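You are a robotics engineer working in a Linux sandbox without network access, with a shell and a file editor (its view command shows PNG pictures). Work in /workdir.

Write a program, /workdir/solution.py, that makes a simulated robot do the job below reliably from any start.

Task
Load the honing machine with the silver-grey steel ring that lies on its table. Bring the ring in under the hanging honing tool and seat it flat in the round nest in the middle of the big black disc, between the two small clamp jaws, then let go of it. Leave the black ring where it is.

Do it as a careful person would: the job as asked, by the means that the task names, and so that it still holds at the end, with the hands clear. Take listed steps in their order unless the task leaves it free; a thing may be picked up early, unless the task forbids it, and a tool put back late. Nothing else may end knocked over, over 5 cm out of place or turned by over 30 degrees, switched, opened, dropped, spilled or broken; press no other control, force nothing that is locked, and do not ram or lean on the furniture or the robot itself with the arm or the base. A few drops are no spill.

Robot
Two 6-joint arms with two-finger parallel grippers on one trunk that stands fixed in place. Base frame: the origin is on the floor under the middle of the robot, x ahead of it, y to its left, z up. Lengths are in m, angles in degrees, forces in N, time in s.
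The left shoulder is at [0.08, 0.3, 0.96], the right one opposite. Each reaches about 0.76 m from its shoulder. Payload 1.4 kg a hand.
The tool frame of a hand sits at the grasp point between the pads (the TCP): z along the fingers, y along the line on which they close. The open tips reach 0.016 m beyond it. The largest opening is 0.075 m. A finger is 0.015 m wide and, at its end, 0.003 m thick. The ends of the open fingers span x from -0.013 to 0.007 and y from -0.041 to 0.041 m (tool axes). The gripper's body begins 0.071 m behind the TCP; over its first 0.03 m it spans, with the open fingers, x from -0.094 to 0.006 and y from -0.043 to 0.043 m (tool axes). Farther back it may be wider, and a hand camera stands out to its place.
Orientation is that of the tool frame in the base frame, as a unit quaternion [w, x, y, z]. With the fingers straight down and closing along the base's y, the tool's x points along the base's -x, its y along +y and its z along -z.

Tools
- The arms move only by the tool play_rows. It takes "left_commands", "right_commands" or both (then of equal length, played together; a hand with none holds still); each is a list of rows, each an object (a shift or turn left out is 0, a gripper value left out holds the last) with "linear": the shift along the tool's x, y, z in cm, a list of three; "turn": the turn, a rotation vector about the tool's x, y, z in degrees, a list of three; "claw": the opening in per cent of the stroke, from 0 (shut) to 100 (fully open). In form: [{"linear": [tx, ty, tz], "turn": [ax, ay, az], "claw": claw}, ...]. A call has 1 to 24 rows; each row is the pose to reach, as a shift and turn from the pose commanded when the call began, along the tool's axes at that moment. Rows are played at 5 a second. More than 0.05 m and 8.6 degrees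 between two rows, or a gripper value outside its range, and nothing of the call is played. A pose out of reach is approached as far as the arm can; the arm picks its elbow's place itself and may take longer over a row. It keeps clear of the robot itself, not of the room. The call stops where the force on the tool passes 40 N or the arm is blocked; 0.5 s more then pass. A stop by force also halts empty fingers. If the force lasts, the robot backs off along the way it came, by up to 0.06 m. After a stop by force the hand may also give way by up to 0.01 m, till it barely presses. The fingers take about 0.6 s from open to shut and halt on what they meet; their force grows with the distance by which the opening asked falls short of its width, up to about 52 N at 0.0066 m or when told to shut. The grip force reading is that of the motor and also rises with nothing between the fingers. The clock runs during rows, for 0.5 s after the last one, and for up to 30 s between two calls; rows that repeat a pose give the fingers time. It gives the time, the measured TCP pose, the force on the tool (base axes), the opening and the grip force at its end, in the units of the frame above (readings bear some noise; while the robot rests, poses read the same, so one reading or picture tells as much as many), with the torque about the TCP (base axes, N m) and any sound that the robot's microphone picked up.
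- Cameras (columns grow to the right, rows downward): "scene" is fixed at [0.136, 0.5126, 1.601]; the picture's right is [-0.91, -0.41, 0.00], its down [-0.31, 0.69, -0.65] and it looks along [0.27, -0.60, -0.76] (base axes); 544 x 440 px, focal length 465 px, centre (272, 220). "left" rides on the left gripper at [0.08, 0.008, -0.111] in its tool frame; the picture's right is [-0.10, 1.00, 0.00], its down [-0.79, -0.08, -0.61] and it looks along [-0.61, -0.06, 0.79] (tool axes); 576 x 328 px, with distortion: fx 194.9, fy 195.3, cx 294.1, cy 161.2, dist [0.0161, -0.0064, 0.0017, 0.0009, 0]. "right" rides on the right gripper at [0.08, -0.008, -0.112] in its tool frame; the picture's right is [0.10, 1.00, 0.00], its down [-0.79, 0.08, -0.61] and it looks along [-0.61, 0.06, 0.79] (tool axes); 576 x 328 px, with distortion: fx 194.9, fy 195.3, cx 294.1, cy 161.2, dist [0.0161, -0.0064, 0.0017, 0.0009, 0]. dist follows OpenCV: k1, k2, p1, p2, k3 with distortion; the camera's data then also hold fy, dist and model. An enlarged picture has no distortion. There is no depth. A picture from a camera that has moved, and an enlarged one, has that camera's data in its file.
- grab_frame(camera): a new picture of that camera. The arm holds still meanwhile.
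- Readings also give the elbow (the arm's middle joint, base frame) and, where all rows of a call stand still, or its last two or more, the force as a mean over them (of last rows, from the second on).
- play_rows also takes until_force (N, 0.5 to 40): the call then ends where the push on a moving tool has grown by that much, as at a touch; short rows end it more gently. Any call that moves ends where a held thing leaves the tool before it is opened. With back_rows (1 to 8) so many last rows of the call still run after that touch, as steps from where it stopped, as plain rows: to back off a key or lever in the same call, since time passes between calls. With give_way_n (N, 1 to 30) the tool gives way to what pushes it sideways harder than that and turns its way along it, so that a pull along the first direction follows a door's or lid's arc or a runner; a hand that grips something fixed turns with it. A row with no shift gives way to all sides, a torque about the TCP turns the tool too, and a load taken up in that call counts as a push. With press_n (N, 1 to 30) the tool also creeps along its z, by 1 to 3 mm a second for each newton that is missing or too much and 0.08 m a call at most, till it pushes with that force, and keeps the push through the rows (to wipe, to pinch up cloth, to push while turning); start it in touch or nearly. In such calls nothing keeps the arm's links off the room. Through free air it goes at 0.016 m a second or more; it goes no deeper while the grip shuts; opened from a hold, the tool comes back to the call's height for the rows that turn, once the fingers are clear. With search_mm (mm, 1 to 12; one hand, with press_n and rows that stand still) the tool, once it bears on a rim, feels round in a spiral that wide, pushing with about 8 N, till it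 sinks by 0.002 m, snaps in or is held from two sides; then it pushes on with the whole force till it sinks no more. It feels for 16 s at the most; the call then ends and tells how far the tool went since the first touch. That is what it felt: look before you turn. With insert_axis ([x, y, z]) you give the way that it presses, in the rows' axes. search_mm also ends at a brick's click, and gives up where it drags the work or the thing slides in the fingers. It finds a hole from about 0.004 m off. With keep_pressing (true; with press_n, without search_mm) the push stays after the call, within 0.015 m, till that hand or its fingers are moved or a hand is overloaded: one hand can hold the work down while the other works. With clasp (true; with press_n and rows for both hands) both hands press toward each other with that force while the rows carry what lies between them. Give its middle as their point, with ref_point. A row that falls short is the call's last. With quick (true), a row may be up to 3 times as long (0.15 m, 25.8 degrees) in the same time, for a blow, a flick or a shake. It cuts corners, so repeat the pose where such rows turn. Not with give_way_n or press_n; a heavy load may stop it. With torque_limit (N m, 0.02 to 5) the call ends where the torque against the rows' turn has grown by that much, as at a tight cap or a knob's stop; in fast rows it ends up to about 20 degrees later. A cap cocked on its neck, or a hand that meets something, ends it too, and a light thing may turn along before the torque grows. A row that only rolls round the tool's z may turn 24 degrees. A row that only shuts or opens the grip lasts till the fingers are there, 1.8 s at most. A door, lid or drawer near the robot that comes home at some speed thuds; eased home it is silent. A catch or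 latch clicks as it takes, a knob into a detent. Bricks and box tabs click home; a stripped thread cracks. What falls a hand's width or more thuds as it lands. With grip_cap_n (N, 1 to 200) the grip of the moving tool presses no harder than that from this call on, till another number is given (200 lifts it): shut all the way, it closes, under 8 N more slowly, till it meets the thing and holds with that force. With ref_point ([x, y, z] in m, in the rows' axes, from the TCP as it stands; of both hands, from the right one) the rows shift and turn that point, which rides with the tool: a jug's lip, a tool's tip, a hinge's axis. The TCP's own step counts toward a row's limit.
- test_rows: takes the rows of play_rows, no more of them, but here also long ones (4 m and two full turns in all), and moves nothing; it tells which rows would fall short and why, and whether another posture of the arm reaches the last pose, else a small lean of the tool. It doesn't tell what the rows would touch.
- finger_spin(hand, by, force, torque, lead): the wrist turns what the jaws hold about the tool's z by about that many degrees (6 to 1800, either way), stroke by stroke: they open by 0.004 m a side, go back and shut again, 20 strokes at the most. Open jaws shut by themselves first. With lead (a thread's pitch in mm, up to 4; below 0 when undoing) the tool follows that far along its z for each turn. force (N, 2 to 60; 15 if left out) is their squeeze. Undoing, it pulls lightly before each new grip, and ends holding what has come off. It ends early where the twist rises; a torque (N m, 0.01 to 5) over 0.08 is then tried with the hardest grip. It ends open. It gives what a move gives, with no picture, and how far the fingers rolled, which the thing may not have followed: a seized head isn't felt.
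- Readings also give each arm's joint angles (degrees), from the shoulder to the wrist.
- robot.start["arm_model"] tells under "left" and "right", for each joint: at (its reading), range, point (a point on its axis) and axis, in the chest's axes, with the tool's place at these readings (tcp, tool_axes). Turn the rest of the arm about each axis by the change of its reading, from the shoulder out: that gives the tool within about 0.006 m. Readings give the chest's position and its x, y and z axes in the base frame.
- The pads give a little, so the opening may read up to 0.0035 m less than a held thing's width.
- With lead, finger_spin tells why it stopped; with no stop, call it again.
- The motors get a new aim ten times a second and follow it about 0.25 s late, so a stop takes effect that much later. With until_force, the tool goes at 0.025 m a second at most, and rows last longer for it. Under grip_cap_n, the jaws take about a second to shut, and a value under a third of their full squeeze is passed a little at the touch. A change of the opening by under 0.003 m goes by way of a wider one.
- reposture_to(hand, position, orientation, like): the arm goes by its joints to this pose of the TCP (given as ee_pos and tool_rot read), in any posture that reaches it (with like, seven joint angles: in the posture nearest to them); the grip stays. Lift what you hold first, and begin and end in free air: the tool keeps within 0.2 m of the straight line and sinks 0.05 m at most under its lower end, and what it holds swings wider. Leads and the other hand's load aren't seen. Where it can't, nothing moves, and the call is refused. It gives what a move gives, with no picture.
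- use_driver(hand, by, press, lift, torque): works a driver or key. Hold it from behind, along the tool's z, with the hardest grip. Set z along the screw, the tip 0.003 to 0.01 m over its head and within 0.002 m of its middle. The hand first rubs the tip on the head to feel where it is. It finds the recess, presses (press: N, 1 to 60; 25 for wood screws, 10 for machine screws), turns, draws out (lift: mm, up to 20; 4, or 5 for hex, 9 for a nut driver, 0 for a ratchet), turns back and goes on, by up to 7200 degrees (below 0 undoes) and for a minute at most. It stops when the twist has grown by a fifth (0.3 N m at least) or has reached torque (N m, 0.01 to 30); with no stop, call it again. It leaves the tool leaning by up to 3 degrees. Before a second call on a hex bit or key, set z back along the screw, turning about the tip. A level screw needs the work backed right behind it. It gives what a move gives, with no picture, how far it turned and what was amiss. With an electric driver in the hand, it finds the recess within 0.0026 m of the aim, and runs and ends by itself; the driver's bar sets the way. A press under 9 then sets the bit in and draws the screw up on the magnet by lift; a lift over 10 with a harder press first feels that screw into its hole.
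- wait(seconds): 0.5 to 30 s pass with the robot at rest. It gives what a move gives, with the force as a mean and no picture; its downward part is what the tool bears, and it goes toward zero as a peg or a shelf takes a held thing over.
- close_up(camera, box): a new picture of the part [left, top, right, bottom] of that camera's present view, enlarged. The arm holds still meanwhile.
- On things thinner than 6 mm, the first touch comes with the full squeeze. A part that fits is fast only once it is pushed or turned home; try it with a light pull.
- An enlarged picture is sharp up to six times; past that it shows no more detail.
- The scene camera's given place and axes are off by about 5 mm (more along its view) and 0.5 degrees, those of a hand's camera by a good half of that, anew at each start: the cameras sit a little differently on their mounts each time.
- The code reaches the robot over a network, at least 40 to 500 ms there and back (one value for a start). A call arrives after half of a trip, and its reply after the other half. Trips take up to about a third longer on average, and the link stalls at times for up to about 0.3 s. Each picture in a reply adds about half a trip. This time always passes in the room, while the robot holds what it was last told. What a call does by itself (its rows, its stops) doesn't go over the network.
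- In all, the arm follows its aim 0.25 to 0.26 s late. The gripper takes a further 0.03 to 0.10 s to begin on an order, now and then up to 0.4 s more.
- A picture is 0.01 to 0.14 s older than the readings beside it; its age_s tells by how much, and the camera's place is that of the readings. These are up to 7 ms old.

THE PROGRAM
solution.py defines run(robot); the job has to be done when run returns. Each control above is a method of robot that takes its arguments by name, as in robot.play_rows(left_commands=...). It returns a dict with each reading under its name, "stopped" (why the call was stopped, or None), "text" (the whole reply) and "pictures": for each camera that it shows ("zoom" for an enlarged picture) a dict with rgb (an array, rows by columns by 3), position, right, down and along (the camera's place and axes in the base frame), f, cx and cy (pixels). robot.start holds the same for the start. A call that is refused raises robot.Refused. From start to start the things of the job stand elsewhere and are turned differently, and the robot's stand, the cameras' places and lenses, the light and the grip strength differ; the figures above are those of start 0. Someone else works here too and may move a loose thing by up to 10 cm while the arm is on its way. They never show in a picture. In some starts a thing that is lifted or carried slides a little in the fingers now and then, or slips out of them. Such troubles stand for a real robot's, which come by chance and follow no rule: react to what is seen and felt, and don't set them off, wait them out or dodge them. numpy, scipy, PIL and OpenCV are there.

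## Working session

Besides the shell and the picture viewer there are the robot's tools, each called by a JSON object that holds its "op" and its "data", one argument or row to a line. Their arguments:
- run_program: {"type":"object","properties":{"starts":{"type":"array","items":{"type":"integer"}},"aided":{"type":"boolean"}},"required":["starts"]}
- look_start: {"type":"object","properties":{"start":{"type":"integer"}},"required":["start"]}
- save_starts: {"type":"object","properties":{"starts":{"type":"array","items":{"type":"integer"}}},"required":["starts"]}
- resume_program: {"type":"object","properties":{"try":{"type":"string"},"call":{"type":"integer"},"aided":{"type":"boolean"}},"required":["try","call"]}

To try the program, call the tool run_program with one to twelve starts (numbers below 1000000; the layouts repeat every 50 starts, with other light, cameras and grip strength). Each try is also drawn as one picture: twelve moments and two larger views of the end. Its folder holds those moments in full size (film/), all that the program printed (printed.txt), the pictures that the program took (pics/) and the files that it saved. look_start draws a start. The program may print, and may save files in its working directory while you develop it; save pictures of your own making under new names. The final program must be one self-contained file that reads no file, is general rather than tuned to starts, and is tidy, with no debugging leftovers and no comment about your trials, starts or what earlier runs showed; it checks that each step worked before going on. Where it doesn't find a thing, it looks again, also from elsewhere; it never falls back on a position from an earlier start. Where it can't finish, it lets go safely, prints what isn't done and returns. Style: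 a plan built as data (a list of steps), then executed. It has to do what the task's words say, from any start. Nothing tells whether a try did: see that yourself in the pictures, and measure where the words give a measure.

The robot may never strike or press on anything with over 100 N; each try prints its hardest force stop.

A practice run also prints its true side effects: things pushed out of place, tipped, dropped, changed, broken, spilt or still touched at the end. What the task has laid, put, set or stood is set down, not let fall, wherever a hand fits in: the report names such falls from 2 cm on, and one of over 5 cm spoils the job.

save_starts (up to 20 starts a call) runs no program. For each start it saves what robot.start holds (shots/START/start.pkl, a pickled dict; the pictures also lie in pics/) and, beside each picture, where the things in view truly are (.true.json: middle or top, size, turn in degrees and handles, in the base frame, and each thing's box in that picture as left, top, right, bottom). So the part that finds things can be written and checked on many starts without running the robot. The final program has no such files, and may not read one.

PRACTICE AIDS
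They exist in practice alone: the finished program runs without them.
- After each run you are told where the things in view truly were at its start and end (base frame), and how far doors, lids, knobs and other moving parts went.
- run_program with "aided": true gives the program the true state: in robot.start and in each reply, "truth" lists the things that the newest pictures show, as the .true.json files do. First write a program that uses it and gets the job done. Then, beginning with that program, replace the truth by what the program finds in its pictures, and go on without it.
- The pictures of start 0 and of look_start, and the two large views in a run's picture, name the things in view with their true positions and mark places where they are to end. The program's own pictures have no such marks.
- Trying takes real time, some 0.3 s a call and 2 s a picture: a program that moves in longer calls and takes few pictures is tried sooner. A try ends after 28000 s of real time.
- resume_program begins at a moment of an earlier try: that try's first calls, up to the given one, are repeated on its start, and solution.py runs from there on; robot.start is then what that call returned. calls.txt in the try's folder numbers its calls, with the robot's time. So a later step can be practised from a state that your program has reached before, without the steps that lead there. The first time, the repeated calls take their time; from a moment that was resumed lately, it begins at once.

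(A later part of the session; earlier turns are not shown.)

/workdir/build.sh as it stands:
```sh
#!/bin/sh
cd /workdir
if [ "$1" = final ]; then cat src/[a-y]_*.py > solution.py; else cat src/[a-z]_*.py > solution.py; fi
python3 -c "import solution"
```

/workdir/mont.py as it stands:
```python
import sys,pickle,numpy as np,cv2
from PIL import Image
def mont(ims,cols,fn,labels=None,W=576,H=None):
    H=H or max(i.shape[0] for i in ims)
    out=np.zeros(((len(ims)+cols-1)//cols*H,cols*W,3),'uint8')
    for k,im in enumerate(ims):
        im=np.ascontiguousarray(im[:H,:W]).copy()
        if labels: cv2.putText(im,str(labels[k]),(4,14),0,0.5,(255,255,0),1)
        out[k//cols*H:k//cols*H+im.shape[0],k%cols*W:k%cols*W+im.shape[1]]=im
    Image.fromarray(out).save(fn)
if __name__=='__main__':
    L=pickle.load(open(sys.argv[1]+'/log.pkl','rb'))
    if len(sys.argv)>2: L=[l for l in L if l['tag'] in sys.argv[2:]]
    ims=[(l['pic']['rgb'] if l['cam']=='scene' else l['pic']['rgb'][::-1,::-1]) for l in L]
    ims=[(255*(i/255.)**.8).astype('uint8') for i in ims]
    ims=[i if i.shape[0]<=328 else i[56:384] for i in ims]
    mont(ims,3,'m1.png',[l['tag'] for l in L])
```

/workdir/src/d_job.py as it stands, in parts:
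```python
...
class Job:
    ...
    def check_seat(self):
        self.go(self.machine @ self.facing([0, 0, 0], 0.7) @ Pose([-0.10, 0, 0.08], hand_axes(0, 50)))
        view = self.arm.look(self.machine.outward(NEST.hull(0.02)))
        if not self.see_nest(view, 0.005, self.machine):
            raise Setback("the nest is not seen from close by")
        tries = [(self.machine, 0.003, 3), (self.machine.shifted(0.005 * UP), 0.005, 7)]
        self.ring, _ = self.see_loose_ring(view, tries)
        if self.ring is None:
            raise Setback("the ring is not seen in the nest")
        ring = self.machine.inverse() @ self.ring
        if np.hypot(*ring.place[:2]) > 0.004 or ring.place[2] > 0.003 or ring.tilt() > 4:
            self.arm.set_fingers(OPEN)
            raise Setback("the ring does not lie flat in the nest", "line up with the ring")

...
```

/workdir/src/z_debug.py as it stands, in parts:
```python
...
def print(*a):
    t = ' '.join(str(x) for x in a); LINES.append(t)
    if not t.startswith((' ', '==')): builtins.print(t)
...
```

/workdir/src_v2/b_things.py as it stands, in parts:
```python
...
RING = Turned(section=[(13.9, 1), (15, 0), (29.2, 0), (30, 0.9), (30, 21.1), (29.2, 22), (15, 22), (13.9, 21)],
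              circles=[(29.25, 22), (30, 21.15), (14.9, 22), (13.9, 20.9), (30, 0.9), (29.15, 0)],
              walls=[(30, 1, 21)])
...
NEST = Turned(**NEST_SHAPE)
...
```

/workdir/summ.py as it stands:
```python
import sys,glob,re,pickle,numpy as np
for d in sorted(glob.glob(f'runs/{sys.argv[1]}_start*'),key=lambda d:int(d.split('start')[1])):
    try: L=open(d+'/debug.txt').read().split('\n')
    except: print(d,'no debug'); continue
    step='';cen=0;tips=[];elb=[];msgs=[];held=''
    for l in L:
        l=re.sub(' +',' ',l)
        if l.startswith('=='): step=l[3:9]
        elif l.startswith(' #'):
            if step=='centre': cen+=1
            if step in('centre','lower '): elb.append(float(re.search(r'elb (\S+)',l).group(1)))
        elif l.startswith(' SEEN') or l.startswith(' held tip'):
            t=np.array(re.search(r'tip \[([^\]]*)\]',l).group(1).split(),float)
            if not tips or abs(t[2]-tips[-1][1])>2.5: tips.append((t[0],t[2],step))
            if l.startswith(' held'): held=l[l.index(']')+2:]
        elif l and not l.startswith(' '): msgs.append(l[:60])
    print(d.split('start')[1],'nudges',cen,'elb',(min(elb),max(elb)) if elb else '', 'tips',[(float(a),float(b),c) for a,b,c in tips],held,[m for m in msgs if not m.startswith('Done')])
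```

{"op": "run_program", "data": {
  "starts": [1,4,22,13],
  "aided": true
}}

```text
start 1: the program ran to its end; ended at 75 s after 41 calls; force stops 1, the hardest at 43 N; side effects: none; picture: runs/025_start1/film.png
truly, at the start (base frame, m): raw ring middle [0.439, -0.102, 0.871], turned -89.0 degrees; honing nest top [0.63, -0.03, 0.89], turned -90.0 degrees; master ring middle [0.46, 0.128, 0.871], turned -90.0 degrees; clamp jaw middle [0.63, -0.099, 0.909], slid to -0.0 (shut 0.0, open 0.022); clamp jaw middle [0.63, 0.039, 0.909], slid to -0.0 (shut 0.0, open 0.022)
truly, at the end (base frame, m): raw ring middle [0.629, -0.03, 0.901], turned -95.0 degrees; honing nest top [0.63, -0.03, 0.89], turned -90.0 degrees; master ring middle [0.46, 0.128, 0.871], turned -90.0 degrees; clamp jaw middle [0.63, -0.099, 0.909], slid to -0.0 (shut 0.0, open 0.022); clamp jaw middle [0.63, 0.039, 0.909], slid to -0.0 (shut 0.0, open 0.022); honing mandrel middle [0.63, -0.03, 1.196], turned to 0.0 degrees (shut 0.0, open 360.0)
truly, parts that move: clamp jaw slides from 0 (shut) to 22 (open) mm: -0 at the start, -0 to -0 on the way, -0 at the end; honing mandrel turns from 0 (shut) to 360 (open) degrees: 0 at the start, 0 to 0 on the way, 0 at the end
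FORCED BUMP (-0.215, 0.02, -0.025)
no stop
look over the table: the arm was stopped (stopped in row 16 (right hand): the force on the tool passed its limit at 43 N (the readings are from after the stop); the commanded pose is now the measured one)
Done: the ring lies flat in the nest.

start 4: the program ran to its end; ended at 88 s after 40 calls; force stops 1, the hardest at 42 N; side effects: none; picture: runs/025_start4/film.png
truly, at the start (base frame, m): raw ring middle [0.426, -0.125, 0.871], turned 7.0 degrees; honing nest top [0.63, -0.03, 0.89], turned -90.0 degrees; master ring middle [0.46, 0.116, 0.871], turned -90.0 degrees; clamp jaw middle [0.63, -0.099, 0.909], slid to -0.0 (shut 0.0, open 0.022); clamp jaw middle [0.63, 0.039, 0.909], slid to -0.0 (shut 0.0, open 0.022)
truly, at the end (base frame, m): raw ring middle [0.629, -0.03, 0.901], turned -2.0 degrees; honing nest top [0.63, -0.03, 0.89], turned -90.0 degrees; master ring middle [0.46, 0.116, 0.871], turned -90.0 degrees; clamp jaw middle [0.63, -0.099, 0.909], slid to -0.0 (shut 0.0, open 0.022); clamp jaw middle [0.63, 0.039, 0.909], slid to -0.0 (shut 0.0, open 0.022); honing mandrel middle [0.63, -0.03, 1.196], turned to 0.0 degrees (shut 0.0, open 360.0)
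truly, parts that move: clamp jaw slides from 0 (shut) to 22 (open) mm: -0 at the start, -0 to -0 on the way, -0 at the end; honing mandrel turns from 0 (shut) to 360 (open) degrees: 0 at the start, 0 to 0 on the way, 0 at the end
FORCED BUMP (-0.215, 0.0, -0.025)
no stop
look over the table: the arm was stopped (stopped in row 15 (right hand): the force on the tool passed its limit at 42 N (the readings are from after the stop); the commanded pose is now the measured one)
Done: the ring lies flat in the nest.

start 22: the program ran to its end; ended at 96 s after 39 calls; force stops 0; side effects: none; picture: runs/025_start22/film.png
truly, at the start (base frame, m): raw ring middle [0.469, -0.068, 0.871], turned -141.0 degrees; honing nest top [0.68, 0.02, 0.89], turned -90.0 degrees; clamp jaw middle [0.68, 0.089, 0.909], slid to -0.0 (shut 0.0, open 0.022); clamp jaw middle [0.68, -0.049, 0.909], slid to -0.0 (shut 0.0, open 0.022)
truly, at the end (base frame, m): raw ring middle [0.679, 0.021, 0.901], turned -118.0 degrees; honing nest top [0.68, 0.02, 0.89], turned -90.0 degrees; master ring middle [0.51, 0.17, 0.871], turned -90.0 degrees; clamp jaw middle [0.68, 0.089, 0.909], slid to -0.0 (shut 0.0, open 0.022); clamp jaw middle [0.68, -0.049, 0.909], slid to -0.0 (shut 0.0, open 0.022); honing mandrel middle [0.68, 0.02, 1.196], turned to 0.0 degrees (shut 0.0, open 360.0)
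truly, parts that move: clamp jaw slides from 0 (shut) to 22 (open) mm: -0 at the start, -0 to -0 on the way, -0 at the end; honing mandrel turns from 0 (shut) to 360 (open) degrees: 0 at the start, 0 to 0 on the way, 0 at the end
FORCED BUMP (-0.215, 0.03, -0.025)
no stop
no stop
look over the table: bumped
Done: the ring lies flat in the nest.

start 13: the program ran to its end; ended at 92 s after 48 calls; force stops 0; side effects: none; picture: runs/025_start13/film.png
truly, at the start (base frame, m): raw ring middle [0.515, -0.027, 0.871], turned 62.0 degrees; honing nest top [0.73, 0.02, 0.89], turned -90.0 degrees; master ring middle [0.533, 0.137, 0.871], turned -90.0 degrees; clamp jaw middle [0.73, 0.089, 0.909], slid to -0.0 (shut 0.0, open 0.022); clamp jaw middle [0.73, -0.049, 0.909], slid to -0.0 (shut 0.0, open 0.022)
truly, at the end (base frame, m): raw ring middle [0.729, 0.019, 0.901], turned 55.0 degrees; honing nest top [0.73, 0.02, 0.89], turned -90.0 degrees; master ring middle [0.533, 0.137, 0.871], turned -90.0 degrees; clamp jaw middle [0.73, 0.089, 0.909], slid to -0.0 (shut 0.0, open 0.022); clamp jaw middle [0.73, -0.049, 0.909], slid to -0.0 (shut 0.0, open 0.022); honing mandrel middle [0.73, 0.02, 1.196], turned to 0.0 degrees (shut 0.0, open 360.0)
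truly, parts that move: clamp jaw slides from 0 (shut) to 22 (open) mm: -0 at the start, -0 to -0 on the way, -0 at the end; honing mandrel turns from 0 (shut) to 360 (open) degrees: 0 at the start, 0 to 0 on the way, 0 at the end
FORCED BUMP (-0.215, 0.04, -0.025)
no stop
no stop
look over the table: bumped
check the seat: the nest is not seen from close by
look over the table: the ring lies in the nest already
Done: the ring lies flat in the nest.
```

```bash
cd /workdir; sed -n '/== let go/,$p' runs/025_start13/debug.txt | cut -c1-220 | grep -v "brightness" | awk '{ if ($0 ~ /fit RING/) {n++; if (n<8) print} else {n=0; print} }' | head -70; python3 - <<'E'
import glob,re,numpy as np
S=[];R=[]
for f in sorted(glob.glob('runs/01[6-9]_*/debug.txt')+glob.glob('runs/02*/debug.txt')):
    t=open(f).read()
    for blk in re.findall(r'== check the seat.*?(?===|\Z)',t,re.S):
        s=[float(x) for x in re.findall(r'fit NEST sup (\S+)',blk)]; r=[float(x) for x in re.findall(r'fit RING sup (\S+)',blk)]
        if s: S.append((max(s[:4]),f[5:-10]))
        if r: R.append((max(r),f[5:-10]))
print(len(S),sorted(S)[:14]); print(np.median([s for s,_ in S])); print(sorted(R)[:10])
E
python3 mont.py runs/025_start13 "check the seat"
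```

```text
== let go t 63.8 call 34
    #36 t67.9 miss [-2.1 -1.2  6.3] hand [-20.4   1.7  51.1] [-22.6  67.3  -0.6] ask [ 0.  -1.6  0.   0.   0.   0. ] got [ 0.1 -3.2  1.7 -0.2  0.1  0. ] lag [-0.   0.  -1.5  0.5  0.1 -0.1] elb 27.1 w 68.1 L0.0 TRUE ring 
    #37 t70.8 miss [ -4.7   1.2 -11.7] hand [-83.8  29.7  73.3] [-22.5  65.7  -0.5] ask [ 0. -9.  9. -9.  0.  0.] got [-0.1 -9.   9.  -9.   0.1  0. ] lag [ 0.1 -0.8 -0.9 -0.6  0.2  0. ] elb 68.7 w 68.1 L0.0 TRUE ring [-1
== check the seat t 70.8 call 37
    #38 t73.0 miss [ -3.2  -1.2 -20.6] hand [-99.7  26.9  59.4] [-15.7  46.9   0.6] ask [ 2.1  9.  -9.   9.   6.8  5.6] got [ 2.2  9.  -9.   9.   6.9  5.6] lag [ 0.2 -2.6  3.7 -3.   0.4  0.3] elb 22.7 w 68.1 L0.0 TRUE ri
      fit NEST sup 0.20 moved [-5.9 -2.8 -3.7] turned [1.1 2.6 0. ] in-machine [-5.9 -2.8 -3.7]
      fit NEST sup 0.22 moved [-24.9   7.4 -10.2] turned [1.  0.4 0. ] in-machine [-24.9   7.4 -10.2]
      fit NEST sup 0.21 moved [-17.4  -3.5  -6.4] turned [-3.  -2.7  0. ] in-machine [-17.4  -3.5   5.6]
      fit NEST sup 0.27 moved [-10.3   3.1 -10.6] turned [2.1 4.8 0. ] in-machine [-10.3   3.1 -22.6]
check the seat: the nest is not seen from close by
== free the hand t 73.0 call 39
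    #41 t78.0 miss [-5.4  0.7 -7.7] hand [-153.1   42.9   77.3] [-15.6  48.1   0.5] ask [ 1.  -9.   9.  -9.   0.8  0.7] got [ 0.9 -9.   9.  -9.   0.5  0.5] lag [ 0.4 -0.7 -2.2  0.4  0.7  0.5] elb 64.6 w 74.9 L0.0 TRUE ri
== look over the table t 78.0 call 41
    #42 t80.4 miss [-0.8 -1.6  3.4] hand [-281.5   29.   103.4] [-6.2 38.2 -0.2] ask [ 9. -9.  9.  9.  9.  9.] got [ 9. -9.  9.  9.  9.  9.] lag [ 0.1 -0.7  0.2  0.5  0.5  0.3] elb 77.6 w 74.9 L0.0 TRUE ring [-1. -1.  0.
      fit NEST_ON_DISC sup 0.65 moved [ -7.6  -0.3 -10.3] turned [ 1.1  1.3 -0.3] in-machine [-7.6 -0.3 -5.3]
      fit RING sup 0.67 moved [ 7.8  1.9 -3.3] turned [-0.6 -0.6  0. ] in-machine [-194.2  121.9  -33.3]
      fit RING sup 0.26 moved [ 0.2 -0.2  0.5] turned [-2.7 -0.9  0. ] in-machine [-229.8  203.8  -29.5]
      fit RING sup 0.36 moved [-3.9  3.4 -3.1] turned [-1.5 -1.5  0. ] in-machine [ -91.9 -100.6  -21.1]
      fit RING sup 0.19 moved [-7.  10.4 -2.7] turned [-0.5  0.3 -0.2] in-machine [-147.2  148.6  -24.8]
      fit RING sup 0.28 moved [ 1.3 -0.4 -7.5] turned [-8.8  1.8 -2.3] in-machine [-145.8  127.6  -29.6]
      fit RING sup 0.27 moved [ 4.1 -0.2  0.6] turned [ 0.6 10.  -1.2] in-machine [-149.5  117.4  -21.5]
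      fit RING sup 0.24 moved [-1.3 -0.3 -4.9] turned [-4.8 -1.7 -1. ] in-machine [-160.8  106.4  -27. ]
      fit NEST sup 0.62 moved [-2.9  1.6  3.7] turned [-0.1 -0.9  0. ] in-machine [-2.9  1.6  3.7]
      fit NEST sup 0.73 moved [-2.9  1.6  3.8] turned [-0.1 -1.   0. ] in-machine [-2.9  1.6  3.8]
look over the table: the ring lies in the nest already
== check the seat t 80.4 call 45
    #46 t87.3 miss [ 4.3  0.3 -4.4] hand [-92.3  25.7  75.6] [-15.7  50.8   0. ] ask [-9.   9.  -9.   0.5 -9.  -9. ] got [-9.   9.  -9.   0.7 -8.9 -9. ] lag [-0.2 -0.7  1.6 -0.6 -0.4 -0.3] elb 23.8 w 74.9 L0.0 TRUE ring 
      fit NEST sup 0.29 moved [0.9 6.1 7. ] turned [2.6 1.1 0. ] in-machine [0.9 6.1 7. ]
      fit NEST sup 0.68 moved [ -7.4   5.2 -17.6] turned [-0.1  1.2  0. ] in-machine [ -7.4   5.2 -17.6]
      fit RING sup 0.68 moved [-0.7 -1.3 -0.1] turned [-0.1 -0.7  0. ] in-machine [-0.7 -1.3 -0.1]
      fit NEST sup 0.61 moved [ 0.1 -0.  -0.1] turned [0.1 0.1 0. ] in-machine [ 0.1 -0.  -0.1]
      fit NEST sup 0.72 moved [ 0.1 -0.  -0. ] turned [ 0. -0.  0.] in-machine [ 0.1 -0.  -0. ]
== withdraw t 87.3 call 47
    #48 t91.8 miss [-5.5  0.2  0.1] hand [-245.8   69.5  120.1] [-15.5  39.5   0.1] ask [ 2.3 -9.   9.  -2.9 -0.5  3.6] got [ 2.3 -9.   9.  -2.7 -0.5  3.7] lag [ 0.2 -0.5 -0.4  0.4 -0.2  0.3] elb 78.5 w 74.9 L0.0 TRUE ri
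Done: the ring lies flat in the nest.
67 [(0.27, '025_start13'), (0.66, '019_start22'), (0.68, '016_start13'), (0.68, '018_start22'), (0.68, '018_start56'), (0.68, '019_start20'), (0.68, '019_start23'), (0.69, '018_start13'), (0.69, '018_start20'), (0.69, '019_start24'), (0.69, '024_start22'), (0.69, '025_start22'), (0.7, '018_start63'), (0.7, '019_start63')]
0.74
[(0.62, '018_start20'), (0.62, '019_start20'), (0.62, '019_start24'), (0.63, '018_start22'), (0.63, '019_start23'), (0.64, '016_start18'), (0.64, '018_start56'), (0.65, '019_start22'), (0.65, '020_start2'), (0.65, '024_start22')]
```

View /workdir/m1.png

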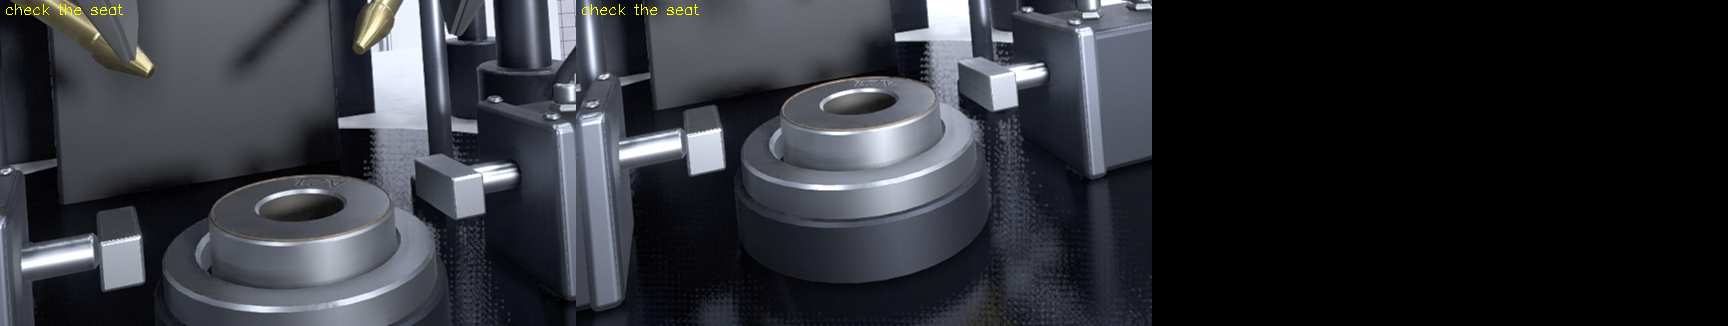

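```bash
cd /workdir; sed -i 's/Pose(\[-0.10, 0, 0.08\], hand_axes(0, 50))/Pose([-0.12, 0, 0.075], hand_axes(0, 50))/' src/d_job.py; ./build.sh; grep -n "0.12, 0, 0.075" solution.py; python3 - <<'E'
import glob,json
for s in range(30):
    f=glob.glob(f'/workdir/shots/{s}/**/*scene*.true.json',recursive=True)
    if not f: continue
    T=json.load(open(f[0])); T=T if isinstance(T,list) else T.get('things',T)
    g=lambda n:[t for t in T if t['name']==n][0]
    print(s,g('honing nest')['top'],g('raw ring')['centre'][:2],[t['centre'][:2] for t in T if t['name']=='master ring'])
E
```

```text
943:        self.go(self.machine @ self.facing([0, 0, 0], 0.7) @ Pose([-0.12, 0, 0.075], hand_axes(0, 50)))
0 [0.63, -0.03, 0.89] [0.416, -0.12] [[0.46, 0.12]]
1 [0.63, -0.03, 0.89] [0.439, -0.102] [[0.46, 0.128]]
2 [0.68, 0.02, 0.89] [0.478, -0.021] [[0.486, 0.137]]
3 [0.68, -0.03, 0.89] [0.485, -0.117] [[0.488, 0.087]]
4 [0.63, -0.03, 0.89] [0.426, -0.125] [[0.46, 0.116]]
5 [0.68, 0.02, 0.89] [0.472, -0.062] [[0.479, 0.137]]
6 [0.73, 0.02, 0.89] [0.52, -0.045] [[0.526, 0.137]]
7 [0.63, -0.03, 0.89] [0.421, -0.128] [[0.444, 0.087]]
8 [0.68, -0.03, 0.89] [0.467, -0.096] [[0.51, 0.087]]
9 [0.68, 0.02, 0.89] [0.472, -0.065] [[0.51, 0.154]]
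10 [0.68, 0.02, 0.89] [0.472, -0.057] [[0.474, 0.137]]
11 [0.73, 0.02, 0.89] [0.517, -0.044] [[0.56, 0.177]]
12 [0.73, 0.07, 0.89] [0.521, 0.004] [[0.56, 0.226]]
13 [0.73, 0.02, 0.89] [0.515, -0.027] [[0.533, 0.137]]
14 [0.68, 0.07, 0.89] [0.456, 0.031] [[0.473, 0.187]]
15 [0.73, -0.03, 0.89] [0.5, -0.09] [[0.525, 0.087]]
16 [0.73, 0.02, 0.89] [0.525, -0.048] [[0.56, 0.165]]
17 [0.68, 0.07, 0.89] [0.474, -0.006] [[0.478, 0.187]]
18 [0.73, 0.02, 0.89] [0.518, -0.056] [[0.56, 0.174]]
19 [0.68, -0.03, 0.89] [0.486, -0.088] [[0.494, 0.087]]
20 [0.68, 0.02, 0.89] [0.478, -0.067] [[0.51, 0.173]]
21 [0.68, -0.03, 0.89] [0.469, -0.078] [[0.51, 0.129]]
22 [0.68, 0.02, 0.89] [0.469, -0.068] []
23 [0.68, 0.02, 0.89] [0.474, -0.066] [[0.51, 0.173]]
24 [0.68, 0.02, 0.89] [0.492, -0.07] [[0.51, 0.157]]
25 [0.68, 0.02, 0.89] [0.464, -0.043] [[0.475, 0.137]]
26 [0.63, -0.03, 0.89] [0.429, -0.124] [[0.429, 0.087]]
27 [0.73, 0.07, 0.89] [0.529, 0.002] [[0.56, 0.229]]
28 [0.68, 0.02, 0.89] [0.479, -0.047] []
29 [0.68, 0.02, 0.89] [0.47, -0.027] [[0.51, 0.169]]
```

{"op": "run_program", "data": {
  "starts": [213,202,203,205,206,208,209,210,211,214,215,216],
  "aided": true
}}

```text
start 213: the program ran to its end; ended at 54 s after 29 calls; force stops 0; side effects: none; picture: runs/026_start213/film.png
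truly, at the start (base frame, m): raw ring middle [0.515, -0.027, 0.871], turned 62.0 degrees; honing nest top [0.73, 0.02, 0.89], turned -90.0 degrees; master ring middle [0.533, 0.137, 0.871], turned -90.0 degrees; clamp jaw middle [0.73, 0.089, 0.909], slid to -0.0 (shut 0.0, open 0.022); clamp jaw middle [0.73, -0.049, 0.909], slid to -0.0 (shut 0.0, open 0.022)
truly, at the end (base frame, m): raw ring middle [0.731, 0.021, 0.901], turned 56.0 degrees; honing nest top [0.73, 0.02, 0.89], turned -90.0 degrees; master ring middle [0.533, 0.137, 0.871], turned -90.0 degrees; clamp jaw middle [0.73, 0.089, 0.909], slid to -0.0 (shut 0.0, open 0.022); clamp jaw middle [0.73, -0.049, 0.909], slid to -0.0 (shut 0.0, open 0.022); honing mandrel middle [0.73, 0.02, 1.196], turned to 0.0 degrees (shut 0.0, open 360.0)
truly, parts that move: clamp jaw slides from 0 (shut) to 22 (open) mm: -0 at the start, -0 to -0 on the way, -0 at the end; honing mandrel turns from 0 (shut) to 360 (open) degrees: 0 at the start, 0 to 0 on the way, 0 at the end
Done: the ring lies flat in the nest.

start 202: the program ran to its end; ended at 62 s after 35 calls; force stops 0; side effects: none; picture: runs/026_start202/film.png
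truly, at the start (base frame, m): raw ring middle [0.478, -0.021, 0.871], turned -47.0 degrees; honing nest top [0.68, 0.02, 0.89], turned -90.0 degrees; master ring middle [0.486, 0.137, 0.871], turned -90.0 degrees; clamp jaw middle [0.68, 0.089, 0.909], slid to -0.0 (shut 0.0, open 0.022); clamp jaw middle [0.68, -0.049, 0.909], slid to -0.0 (shut 0.0, open 0.022)
truly, at the end (base frame, m): raw ring middle [0.678, 0.021, 0.901], turned -30.0 degrees; honing nest top [0.68, 0.02, 0.89], turned -90.0 degrees; master ring middle [0.486, 0.137, 0.871], turned -90.0 degrees; clamp jaw middle [0.68, 0.089, 0.909], slid to -0.0 (shut 0.0, open 0.022); clamp jaw middle [0.68, -0.049, 0.909], slid to -0.0 (shut 0.0, open 0.022); honing mandrel middle [0.68, 0.02, 1.196], turned to 0.0 degrees (shut 0.0, open 360.0)
truly, parts that move: clamp jaw slides from 0 (shut) to 22 (open) mm: -0 at the start, -0 to -0 on the way, -0 at the end; honing mandrel turns from 0 (shut) to 360 (open) degrees: 0 at the start, 0 to 0 on the way, 0 at the end
Done: the ring lies flat in the nest.

start 203: the program ran to its end; ended at 78 s after 34 calls; force stops 0; side effects: none; picture: runs/026_start203/film.png
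truly, at the start (base frame, m): raw ring middle [0.485, -0.117, 0.871], turned 38.0 degrees; honing nest top [0.68, -0.03, 0.89], turned -90.0 degrees; master ring middle [0.488, 0.087, 0.871], turned -90.0 degrees; clamp jaw middle [0.68, -0.099, 0.909], slid to -0.0 (shut 0.0, open 0.022); clamp jaw middle [0.68, 0.039, 0.909], slid to -0.0 (shut 0.0, open 0.022)
truly, at the end (base frame, m): raw ring middle [0.678, -0.029, 0.901], turned 33.0 degrees; honing nest top [0.68, -0.03, 0.89], turned -90.0 degrees; master ring middle [0.488, 0.087, 0.871], turned -90.0 degrees; clamp jaw middle [0.68, -0.099, 0.909], slid to -0.0 (shut 0.0, open 0.022); clamp jaw middle [0.68, 0.039, 0.909], slid to -0.0 (shut 0.0, open 0.022); honing mandrel middle [0.68, -0.03, 1.196], turned to 0.0 degrees (shut 0.0, open 360.0)
truly, parts that move: clamp jaw slides from 0 (shut) to 22 (open) mm: -0 at the start, -0 to -0 on the way, -0 at the end; honing mandrel turns from 0 (shut) to 360 (open) degrees: 0 at the start, 0 to 0 on the way, 0 at the end
Done: the ring lies flat in the nest.

start 205: the program ran to its end; ended at 65 s after 31 calls; force stops 0; side effects: none; picture: runs/026_start205/film.png
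truly, at the start (base frame, m): raw ring middle [0.472, -0.062, 0.871], turned 150.0 degrees; honing nest top [0.68, 0.02, 0.89], turned -90.0 degrees; master ring middle [0.479, 0.137, 0.871], turned -90.0 degrees; clamp jaw middle [0.68, 0.089, 0.909], slid to -0.0 (shut 0.0, open 0.022); clamp jaw middle [0.68, -0.049, 0.909], slid to -0.0 (shut 0.0, open 0.022)
truly, at the end (base frame, m): raw ring middle [0.678, 0.02, 0.901], turned 173.0 degrees; honing nest top [0.68, 0.02, 0.89], turned -90.0 degrees; master ring middle [0.479, 0.137, 0.871], turned -90.0 degrees; clamp jaw middle [0.68, 0.089, 0.909], slid to -0.0 (shut 0.0, open 0.022); clamp jaw middle [0.68, -0.049, 0.909], slid to -0.0 (shut 0.0, open 0.022); honing mandrel middle [0.68, 0.02, 1.196], turned to 0.0 degrees (shut 0.0, open 360.0)
truly, parts that move: clamp jaw slides from 0 (shut) to 22 (open) mm: -0 at the start, -0 to -0 on the way, -0 at the end; honing mandrel turns from 0 (shut) to 360 (open) degrees: 0 at the start, 0 to 0 on the way, 0 at the end
Done: the ring lies flat in the nest.

start 206: the program ran to its end; ended at 58 s after 33 calls; force stops 0; side effects: none; picture: runs/026_start206/film.png
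truly, at the start (base frame, m): raw ring middle [0.52, -0.045, 0.871], turned -157.0 degrees; honing nest top [0.73, 0.02, 0.89], turned -90.0 degrees; master ring middle [0.526, 0.137, 0.871], turned -90.0 degrees; clamp jaw middle [0.73, 0.089, 0.909], slid to -0.0 (shut 0.0, open 0.022); clamp jaw middle [0.73, -0.049, 0.909], slid to -0.0 (shut 0.0, open 0.022)
truly, at the end (base frame, m): raw ring middle [0.73, 0.018, 0.901], turned -153.0 degrees; honing nest top [0.73, 0.02, 0.89], turned -90.0 degrees; master ring middle [0.526, 0.137, 0.871], turned -90.0 degrees; clamp jaw middle [0.73, 0.089, 0.909], slid to -0.0 (shut 0.0, open 0.022); clamp jaw middle [0.73, -0.049, 0.909], slid to -0.0 (shut 0.0, open 0.022); honing mandrel middle [0.73, 0.02, 1.196], turned to 0.0 degrees (shut 0.0, open 360.0)
truly, parts that move: clamp jaw slides from 0 (shut) to 22 (open) mm: -0 at the start, -0 to -0 on the way, -0 at the end; honing mandrel turns from 0 (shut) to 360 (open) degrees: 0 at the start, 0 to 0 on the way, 0 at the end
Done: the ring lies flat in the nest.

start 208: the program ran to its end; ended at 60 s after 31 calls; force stops 0; side effects: none; picture: runs/026_start208/film.png
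truly, at the start (base frame, m): raw ring middle [0.467, -0.096, 0.871], turned -90.0 degrees; honing nest top [0.68, -0.03, 0.89], turned -90.0 degrees; master ring middle [0.51, 0.087, 0.871], turned -90.0 degrees; clamp jaw middle [0.68, -0.099, 0.909], slid to -0.0 (shut 0.0, open 0.022); clamp jaw middle [0.68, 0.039, 0.909], slid to -0.0 (shut 0.0, open 0.022)
truly, at the end (base frame, m): raw ring middle [0.679, -0.031, 0.901], turned -98.0 degrees; honing nest top [0.68, -0.03, 0.89], turned -90.0 degrees; master ring middle [0.51, 0.087, 0.871], turned -90.0 degrees; clamp jaw middle [0.68, -0.099, 0.909], slid to -0.0 (shut 0.0, open 0.022); clamp jaw middle [0.68, 0.039, 0.909], slid to -0.0 (shut 0.0, open 0.022); honing mandrel middle [0.68, -0.03, 1.196], turned to 0.0 degrees (shut 0.0, open 360.0)
truly, parts that move: clamp jaw slides from 0 (shut) to 22 (open) mm: -0 at the start, -0 to -0 on the way, -0 at the end; honing mandrel turns from 0 (shut) to 360 (open) degrees: 0 at the start, 0 to 0 on the way, 0 at the end
Done: the ring lies flat in the nest.

start 209: the program ran to its end; ended at 61 s after 31 calls; force stops 0; side effects: none; picture: runs/026_start209/film.png
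truly, at the start (base frame, m): raw ring middle [0.472, -0.065, 0.871], turned 138.0 degrees; honing nest top [0.68, 0.02, 0.89], turned -90.0 degrees; master ring middle [0.51, 0.154, 0.871], turned -90.0 degrees; clamp jaw middle [0.68, 0.089, 0.909], slid to -0.0 (shut 0.0, open 0.022); clamp jaw middle [0.68, -0.049, 0.909], slid to -0.0 (shut 0.0, open 0.022)
truly, at the end (base frame, m): raw ring middle [0.679, 0.021, 0.901], turned 161.0 degrees; honing nest top [0.68, 0.02, 0.89], turned -90.0 degrees; master ring middle [0.51, 0.154, 0.871], turned -90.0 degrees; clamp jaw middle [0.68, 0.089, 0.909], slid to -0.0 (shut 0.0, open 0.022); clamp jaw middle [0.68, -0.049, 0.909], slid to -0.0 (shut 0.0, open 0.022); honing mandrel middle [0.68, 0.02, 1.196], turned to 0.0 degrees (shut 0.0, open 360.0)
truly, parts that move: clamp jaw slides from 0 (shut) to 22 (open) mm: -0 at the start, -0 to -0 on the way, -0 at the end; honing mandrel turns from 0 (shut) to 360 (open) degrees: 0 at the start, 0 to 0 on the way, 0 at the end
Done: the ring lies flat in the nest.

start 210: the program ran to its end; ended at 63 s after 31 calls; force stops 0; side effects: none; picture: runs/026_start210/film.png
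truly, at the start (base frame, m): raw ring middle [0.472, -0.057, 0.871], turned -65.0 degrees; honing nest top [0.68, 0.02, 0.89], turned -90.0 degrees; master ring middle [0.474, 0.137, 0.871], turned -90.0 degrees; clamp jaw middle [0.68, 0.089, 0.909], slid to -0.0 (shut 0.0, open 0.022); clamp jaw middle [0.68, -0.049, 0.909], slid to -0.0 (shut 0.0, open 0.022)
truly, at the end (base frame, m): raw ring middle [0.681, 0.019, 0.901], turned -45.0 degrees; honing nest top [0.68, 0.02, 0.89], turned -90.0 degrees; master ring middle [0.474, 0.137, 0.871], turned -90.0 degrees; clamp jaw middle [0.68, 0.089, 0.909], slid to -0.0 (shut 0.0, open 0.022); clamp jaw middle [0.68, -0.049, 0.909], slid to -0.0 (shut 0.0, open 0.022); honing mandrel middle [0.68, 0.02, 1.196], turned to 0.0 degrees (shut 0.0, open 360.0)
truly, parts that move: clamp jaw slides from 0 (shut) to 22 (open) mm: -0 at the start, -0 to -0 on the way, -0 at the end; honing mandrel turns from 0 (shut) to 360 (open) degrees: 0 at the start, 0 to 0 on the way, 0 at the end
Done: the ring lies flat in the nest.

start 211: the program ran to its end; ended at 61 s after 31 calls; force stops 0; side effects: none; picture: runs/026_start211/film.png
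truly, at the start (base frame, m): raw ring middle [0.517, -0.044, 0.871], turned 15.0 degrees; honing nest top [0.73, 0.02, 0.89], turned -90.0 degrees; master ring middle [0.56, 0.177, 0.871], turned -90.0 degrees; clamp jaw middle [0.73, 0.089, 0.909], slid to -0.0 (shut 0.0, open 0.022); clamp jaw middle [0.73, -0.049, 0.909], slid to -0.0 (shut 0.0, open 0.022)
truly, at the end (base frame, m): raw ring middle [0.729, 0.018, 0.901], turned 10.0 degrees; honing nest top [0.73, 0.02, 0.89], turned -90.0 degrees; master ring middle [0.56, 0.177, 0.871], turned -90.0 degrees; clamp jaw middle [0.73, 0.089, 0.909], slid to -0.0 (shut 0.0, open 0.022); clamp jaw middle [0.73, -0.049, 0.909], slid to -0.0 (shut 0.0, open 0.022); honing mandrel middle [0.73, 0.02, 1.196], turned to 0.0 degrees (shut 0.0, open 360.0)
truly, parts that move: clamp jaw slides from 0 (shut) to 22 (open) mm: -0 at the start, -0 to -0 on the way, -0 at the end; honing mandrel turns from 0 (shut) to 360 (open) degrees: 0 at the start, 0 to 0 on the way, 0 at the end
Done: the ring lies flat in the nest.

start 214: the program ran to its end; ended at 54 s after 31 calls; force stops 0; side effects: none; picture: runs/026_start214/film.png
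truly, at the start (base frame, m): raw ring middle [0.456, 0.031, 0.871], turned -86.0 degrees; honing nest top [0.68, 0.07, 0.89], turned -90.0 degrees; master ring middle [0.473, 0.187, 0.871], turned -90.0 degrees; clamp jaw middle [0.68, 0.139, 0.909], slid to -0.0 (shut 0.0, open 0.022); clamp jaw middle [0.68, 0.001, 0.909], slid to -0.0 (shut 0.0, open 0.022)
truly, at the end (base frame, m): raw ring middle [0.678, 0.071, 0.901], turned -77.0 degrees; honing nest top [0.68, 0.07, 0.89], turned -90.0 degrees; master ring middle [0.473, 0.187, 0.871], turned -90.0 degrees; clamp jaw middle [0.68, 0.139, 0.909], slid to -0.0 (shut 0.0, open 0.022); clamp jaw middle [0.68, 0.001, 0.909], slid to -0.0 (shut 0.0, open 0.022); honing mandrel middle [0.68, 0.07, 1.196], turned to 0.0 degrees (shut 0.0, open 360.0)
truly, parts that move: clamp jaw slides from 0 (shut) to 22 (open) mm: -0 at the start, -0 to -0 on the way, -0 at the end; honing mandrel turns from 0 (shut) to 360 (open) degrees: 0 at the start, 0 to 0 on the way, 0 at the end
Done: the ring lies flat in the nest.

start 215: the program ran to its end; ended at 54 s after 31 calls; force stops 0; side effects: none; picture: runs/026_start215/film.png
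truly, at the start (base frame, m): raw ring middle [0.5, -0.09, 0.871], turned 165.0 degrees; honing nest top [0.73, -0.03, 0.89], turned -90.0 degrees; master ring middle [0.525, 0.087, 0.871], turned -90.0 degrees; clamp jaw middle [0.73, -0.099, 0.909], slid to -0.0 (shut 0.0, open 0.022); clamp jaw middle [0.73, 0.039, 0.909], slid to -0.0 (shut 0.0, open 0.022)
truly, at the end (base frame, m): raw ring middle [0.729, -0.031, 0.901], turned 169.0 degrees; honing nest top [0.73, -0.03, 0.89], turned -90.0 degrees; master ring middle [0.525, 0.087, 0.871], turned -90.0 degrees; clamp jaw middle [0.73, -0.099, 0.909], slid to -0.0 (shut 0.0, open 0.022); clamp jaw middle [0.73, 0.039, 0.909], slid to -0.0 (shut 0.0, open 0.022); honing mandrel middle [0.73, -0.03, 1.196], turned to 0.0 degrees (shut 0.0, open 360.0)
truly, parts that move: clamp jaw slides from 0 (shut) to 22 (open) mm: -0 at the start, -0 to -0 on the way, -0 at the end; honing mandrel turns from 0 (shut) to 360 (open) degrees: 0 at the start, 0 to 0 on the way, 0 at the end
Done: the ring lies flat in the nest.

start 216: the program ran to its end; ended at 62 s after 31 calls; force stops 0; side effects: none; picture: runs/026_start216/film.png
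truly, at the start (base frame, m): raw ring middle [0.525, -0.048, 0.871], turned -160.0 degrees; honing nest top [0.73, 0.02, 0.89], turned -90.0 degrees; master ring middle [0.56, 0.165, 0.871], turned -90.0 degrees; clamp jaw middle [0.73, 0.089, 0.909], slid to -0.0 (shut 0.0, open 0.022); clamp jaw middle [0.73, -0.049, 0.909], slid to -0.0 (shut 0.0, open 0.022)
truly, at the end (base frame, m): raw ring middle [0.73, 0.02, 0.901], turned -149.0 degrees; honing nest top [0.73, 0.02, 0.89], turned -90.0 degrees; master ring middle [0.56, 0.165, 0.871], turned -90.0 degrees; clamp jaw middle [0.73, 0.089, 0.909], slid to -0.0 (shut 0.0, open 0.022); clamp jaw middle [0.73, -0.049, 0.909], slid to -0.0 (shut 0.0, open 0.022); honing mandrel middle [0.73, 0.02, 1.196], turned to 0.0 degrees (shut 0.0, open 360.0)
truly, parts that move: clamp jaw slides from 0 (shut) to 22 (open) mm: -0 at the start, -0 to -0 on the way, -0 at the end; honing mandrel turns from 0 (shut) to 360 (open) degrees: 0 at the start, 0 to 0 on the way, 0 at the end
Done: the ring lies flat in the nest.
```

View /workdir/runs/026_start213/film.png

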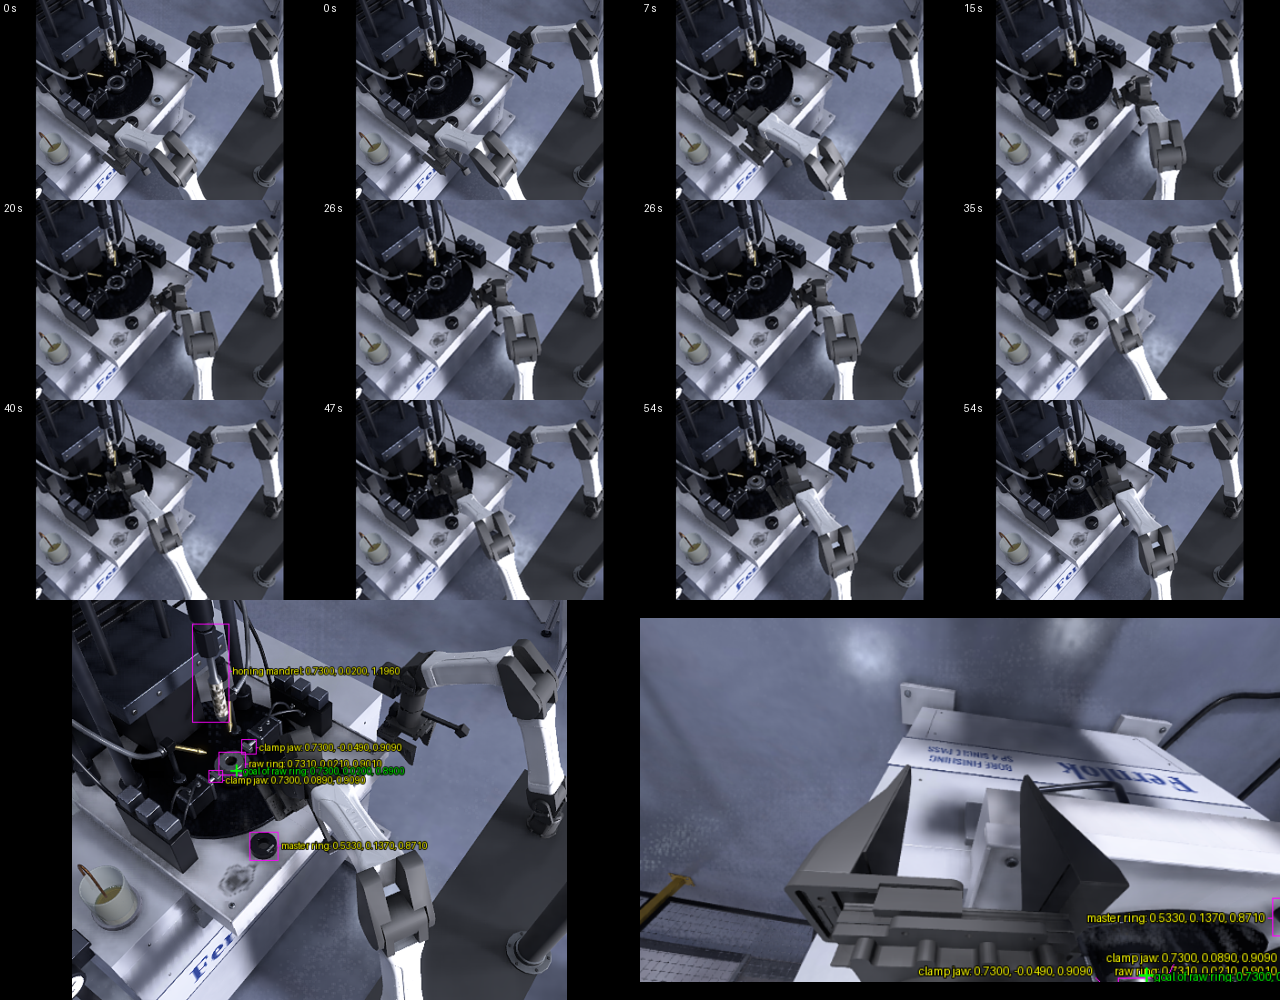

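```bash
cd /workdir; python3 summ.py 026; python3 - <<'E'
import pickle,glob,numpy as np
np.set_printoptions(precision=1,suppress=True,linewidth=200)
rows=[]
for f in sorted(glob.glob('runs/026_*/moves.pkl')+glob.glob('runs/019_*/moves.pkl')+glob.glob('runs/018_*/moves.pkl')):
    for m in pickle.load(open(f,'rb')):
        tq=m['lag']*np.radians([80,80,80,10,10,10]); rows.append((np.abs(tq[:3]).max(),tq,f[5:-10],m['step'],m['q'][2]))
for r in sorted(rows,key=lambda r:-r[0])[:14]: print(r[1:])
E
```

```text
202 nudges 3 elb (58.0, 58.0) tips [(2.6, 12.6, 'check '), (3.5, 17.4, 'bring ')] [-0. 62.8 0. ] cost 0.13 reach 30.0 seat [-0.1 -1. -9.5] []
203 nudges 2 elb (52.6, 52.7) tips [(1.1, 10.5, 'check ')] [-0. 62.7 0. ] cost 0.14 reach 28.1 seat [0. 0. 9.4] []
205 nudges 1 elb (63.3, 63.7) tips [(5.2, 12.5, 'check ')] [-0. 62.6 0. ] cost 0.20 reach 30.0 seat [-0.1 -1. -9.7] []
206 nudges 2 elb (26.6, 28.3) tips [(-3.7, 11.7, 'check ')] [-0. 66.6 0. ] cost 1.58 reach 0.4 seat [ 0.2 1. -22.1] []
208 nudges 1 elb (59.8, 60.0) tips [(3.1, 12.4, 'check ')] [-0. 63.3 0. ] cost 0.11 reach 30.0 seat [0. 0. 9.4] []
209 nudges 1 elb (66.5, 66.8) tips [(3.0, 11.2, 'check '), (3.9, 16.6, 'centre')] [-0. 62.8 0. ] cost 0.17 reach 30.0 seat [ 0. 0. -10.] []
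210 nudges 1 elb (50.9, 51.1) tips [(2.5, 10.5, 'check ')] [-0. 63.8 0. ] cost 0.16 reach 24.4 seat [ 0. 0. -9.5] []
211 nudges 1 elb (28.4, 30.5) tips [(-2.3, 11.0, 'check ')] [-0. 66.3 0. ] cost 1.42 reach 1.4 seat [ 0.2 1. -22.4] []
213 nudges 0 elb (27.7, 29.4) tips [(-2.2, 11.8, 'check '), (-1.2, 16.7, 'centre'), (3.9, 27.0, 'lower ')] [-0. 66.5 0. ] cost 1.83 reach 3.0 seat [ 0. 0. -22.1] []
214 nudges 1 elb (76.1, 76.3) tips [(2.5, 10.8, 'check ')] [-0. 63.8 0. ] cost 0.16 reach 30.0 seat [ 0.1 1. -8.2] []
215 nudges 1 elb (36.7, 37.2) tips [(-2.3, 10.3, 'check ')] [-0. 64.9 0. ] cost 0.30 reach 8.4 seat [-0.1 1. 8.6] []
216 nudges 1 elb (34.5, 35.7) tips [(-1.5, 12.9, 'check ')] [-0. 65.4 0. ] cost 0.46 reach 7.6 seat [ 0.1 1. -15.8] []
(array([-0. ,  4. , -5.1,  0.4,  0. ,  0. ]), '019_start63', 'lower the ring into the nest', np.float64(28.9))
(array([-0.2, -0.7,  3.6, -0.3, -0. , -0.1]), '018_start6', 'bring the ring under the tool', np.float64(25.2))
(array([-0.1,  0.7, -3.5,  0.2,  0. , -0. ]), '026_start206', 'let go', np.float64(28.8))
(array([-0.1, -2.5,  3.4, -0.3,  0. ,  0. ]), '019_start63', 'centre the ring over the nest', np.float64(23.8))
(array([-0.2, -1.4,  3.2, -0.3, -0.1, -0.1]), '018_start13', 'bring the ring under the tool', np.float64(23.2))
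(array([-0.5,  0.2,  3.1, -0.2, -0.1, -0. ]), '026_start213', 'bring the ring under the tool', np.float64(27.7))
(array([ 0. , -1.5,  3. , -0.2,  0.1, -0. ]), '018_start13', 'centre the ring over the nest', np.float64(23.1))
(array([-0.2,  1.4, -3. ,  0.2, -0.1, -0. ]), '019_start25', 'check the seat', np.float64(71.8))
(array([-0.3, -0.8,  2.9, -0.3, -0.1,  0. ]), '019_start63', 'centre the ring over the nest', np.float64(25.6))
(array([ 0.1,  1.1, -2.8,  0.1,  0.1, -0. ]), '026_start206', 'centre the ring over the nest', np.float64(28.3))
(array([-0.2, -0.7, -2.8,  0.1, -0.1,  0. ]), '018_start13', 'centre the ring over the nest', np.float64(28.7))
(array([-0. ,  1.1, -2.7, -0. ,  0. ,  0. ]), '019_start63', 'lower the ring into the nest', np.float64(31.0))
(array([-0.1,  2.7, -1.1,  0.3,  0. , -0. ]), '018_start11', 'lower the ring into the nest', np.float64(34.7))
(array([-0.4,  2.2, -2.5,  0.2, -0.1, -0.1]), '019_start27', 'bring the ring under the tool', np.float64(37.3))
```

```bash
cd /workdir; ./build.sh final; wc solution.py; awk 'length>120{print FILENAME": "FNR}' solution.py; python3 -m pyflakes solution.py 2>&1 | head; python3 - <<'E'
import ast,re,collections
src=open('solution.py').read(); t=ast.parse(src)
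names=set()
for n in ast.walk(t):
    if isinstance(n,(ast.FunctionDef,ast.ClassDef)): names.add(n.name)
    if isinstance(n,ast.Name) and isinstance(n.ctx,ast.Store): names.add(n.id)
    if isinstance(n,ast.Attribute) and isinstance(n.ctx,ast.Store): names.add(n.attr)
    if isinstance(n,ast.arg): names.add(n.arg)
for n in sorted(names):
    if len(re.findall(r'\b'+n+r'\b',src))<2: print('once',n)
print([l for l in src.split('\n') if re.search(r'truth|open\(|pickle|trial|debug|start \d',l)])
E
sed -n '/^class Arm/,/^    def take/p;/def solve/,/return joints/p;/def command/,/def follow/p' solution.py
```

```text
 1005  6031 50342 solution.py
python3.13: No module named pyflakes
once __matmul__
once run
[]
class Arm:
    """One arm with its hand camera.

    The joints are soft, so each is aimed past its goal by what load and friction will take off.
    The hand's axes are read a few degrees wrong; twist holds what the camera has shown of that.
    """

    JOINTS = [0, 1, 3, 4, 5, 6]
    SHOULDER, ELBOW, WRIST = 1, 2, [3, 4]
    STIFFNESS = np.radians([80.0, 80.0, 80.0, 10.0, 10.0, 10.0])  # N m per degree
    STRAIGHTEST = 26.0  # the elbow's angle; straighter than this, the arm follows badly
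    BEND = np.array([0.0, -0.5, 1.0, -0.5, 0.0, 0.0])  # bends the elbow and hardly moves the hand

    def __init__(self, robot, side):
        self.robot, self.side = robot, side
        model, chest = robot.start["arm_model"][side], np.array(robot.start["chest position"])
        self.home = np.array(model["at"])[self.JOINTS]
        self.pivots = np.array(model["point"])[self.JOINTS] + chest
        self.hinges = unit(np.array(model["axis"])[self.JOINTS])
        self.least, self.most = (np.array(model["range"])[self.JOINTS] + [3, -3]).T
        self.least[self.ELBOW] = self.STRAIGHTEST
        self.home_pose = Pose(model["tcp"] + chest, turn(turn_of(np.array(model["tool_axes"]).T)))
        self.aim, self.trim, self.load, self.in_step = self.home.copy(), np.zeros(6), 0.0, True
        self.twist, self.mount_error = Pose(), Pose()
        self.take(robot.start)
        self.lens = View(robot.start["pictures"][side])
        self.mount = self.pose.inverse() @ self.lens.camera

    def take(self, reply):
    def solve(self, goal, joints, firmness=0.001):
        """Joint angles for a pose. Beyond reach, a degree of the axes weighs as much as firmness in m."""
        joints, weights = np.array(joints), np.repeat([1.0, firmness], 3)
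        for _ in range(60):
            pose, jac = self.forward(joints)
            miss = weights * np.r_[goal.place - pose.place, turn_of(goal.axes @ pose.axes.T)]
            jac = jac * weights[:, None]
            step = np.linalg.lstsq(jac, miss, rcond=1e-4)[0]
            free = np.where(step < 0, joints > self.least, joints < self.most)
            step = np.linalg.lstsq(jac * free, miss, rcond=1e-4)[0]
            joints = (joints + step / max(1.0, np.abs(step).max() / 15)).clip(self.least, self.most)
            if np.abs(step).max() < 0.01:
                break
        return joints
    def command(self, aim):
        """The pose, as the robot reckons it, that aims the joints at these angles."""
        return self.forward(aim)[0] @ self.twist.inverse()

    def play(self, aims, opening=None):
        """Send the joints through these aims; tells why the arm was stopped, if it was."""
        claw = {} if opening is None else {"claw": 100 * opening / OPEN}
        spaced = []
        for a, b in zip([self.aim, *aims], aims):
            spaced += list(np.linspace(a, b, 2 + int(self.forward(a)[0].steps_to(self.forward(b)[0], 0.045, 7.5)))[1:])
        for first in range(0, len(spaced), 24):
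            batch = spaced[first:first + 24]
            origin, *poses = (self.command(aim) for aim in [self.aim, *batch])
            rows = [{"linear": (100 * origin.inward(pose.place)).tolist(),
                     "turn": turn_of(origin.axes.T @ pose.axes).tolist(), **claw} for pose in poses]
            reply = self.robot.play_rows(**{f"{self.side}_commands": rows})
            self.take(reply)
            self.aim = batch[-1]
            if reply["stopped"] or "out of reach" in reply["text"]:
                self.aim, self.in_step = self.joints, False
                return reply["stopped"] or "out of reach"
        return None

    def get_in_step(self):
        """Rows count from the robot's last command, which is only roughly known after a stop: set it anew."""
        if not self.in_step:
            self.in_step, self.trim = True, np.zeros(6)
            pose = self.command(self.aim)
            x, y, z, w = Rotation.from_matrix(pose.axes).as_quat().tolist()
            self.take(self.robot.reposture_to(hand=self.side, position=pose.place.tolist(), orientation=[w, x, y, z],
                                              like=np.insert(self.aim, 2, 0.0).tolist()))

    def follow(self, path, load, touching):
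```

```bash
cd /workdir; python3 - <<'E'
import pickle,glob,numpy as np
A=[];P=[]
for f in glob.glob('shots/*/start.pkl'):
    s=pickle.load(open(f,'rb')); A.append(np.abs(np.array(s['chest axes'])-np.eye(3)).max()); P.append(s['chest position'])
print(len(A),max(A),np.min(P,0),np.max(P,0))
E
cp solution.py good_v3.py; md5sum solution.py
```

```text
30 0.0 [-2.000e-04 -2.000e-04  9.598e-01] [3.000e-04 3.000e-04 9.603e-01]
3221f8282f683199551b02729bc32721  solution.py
```

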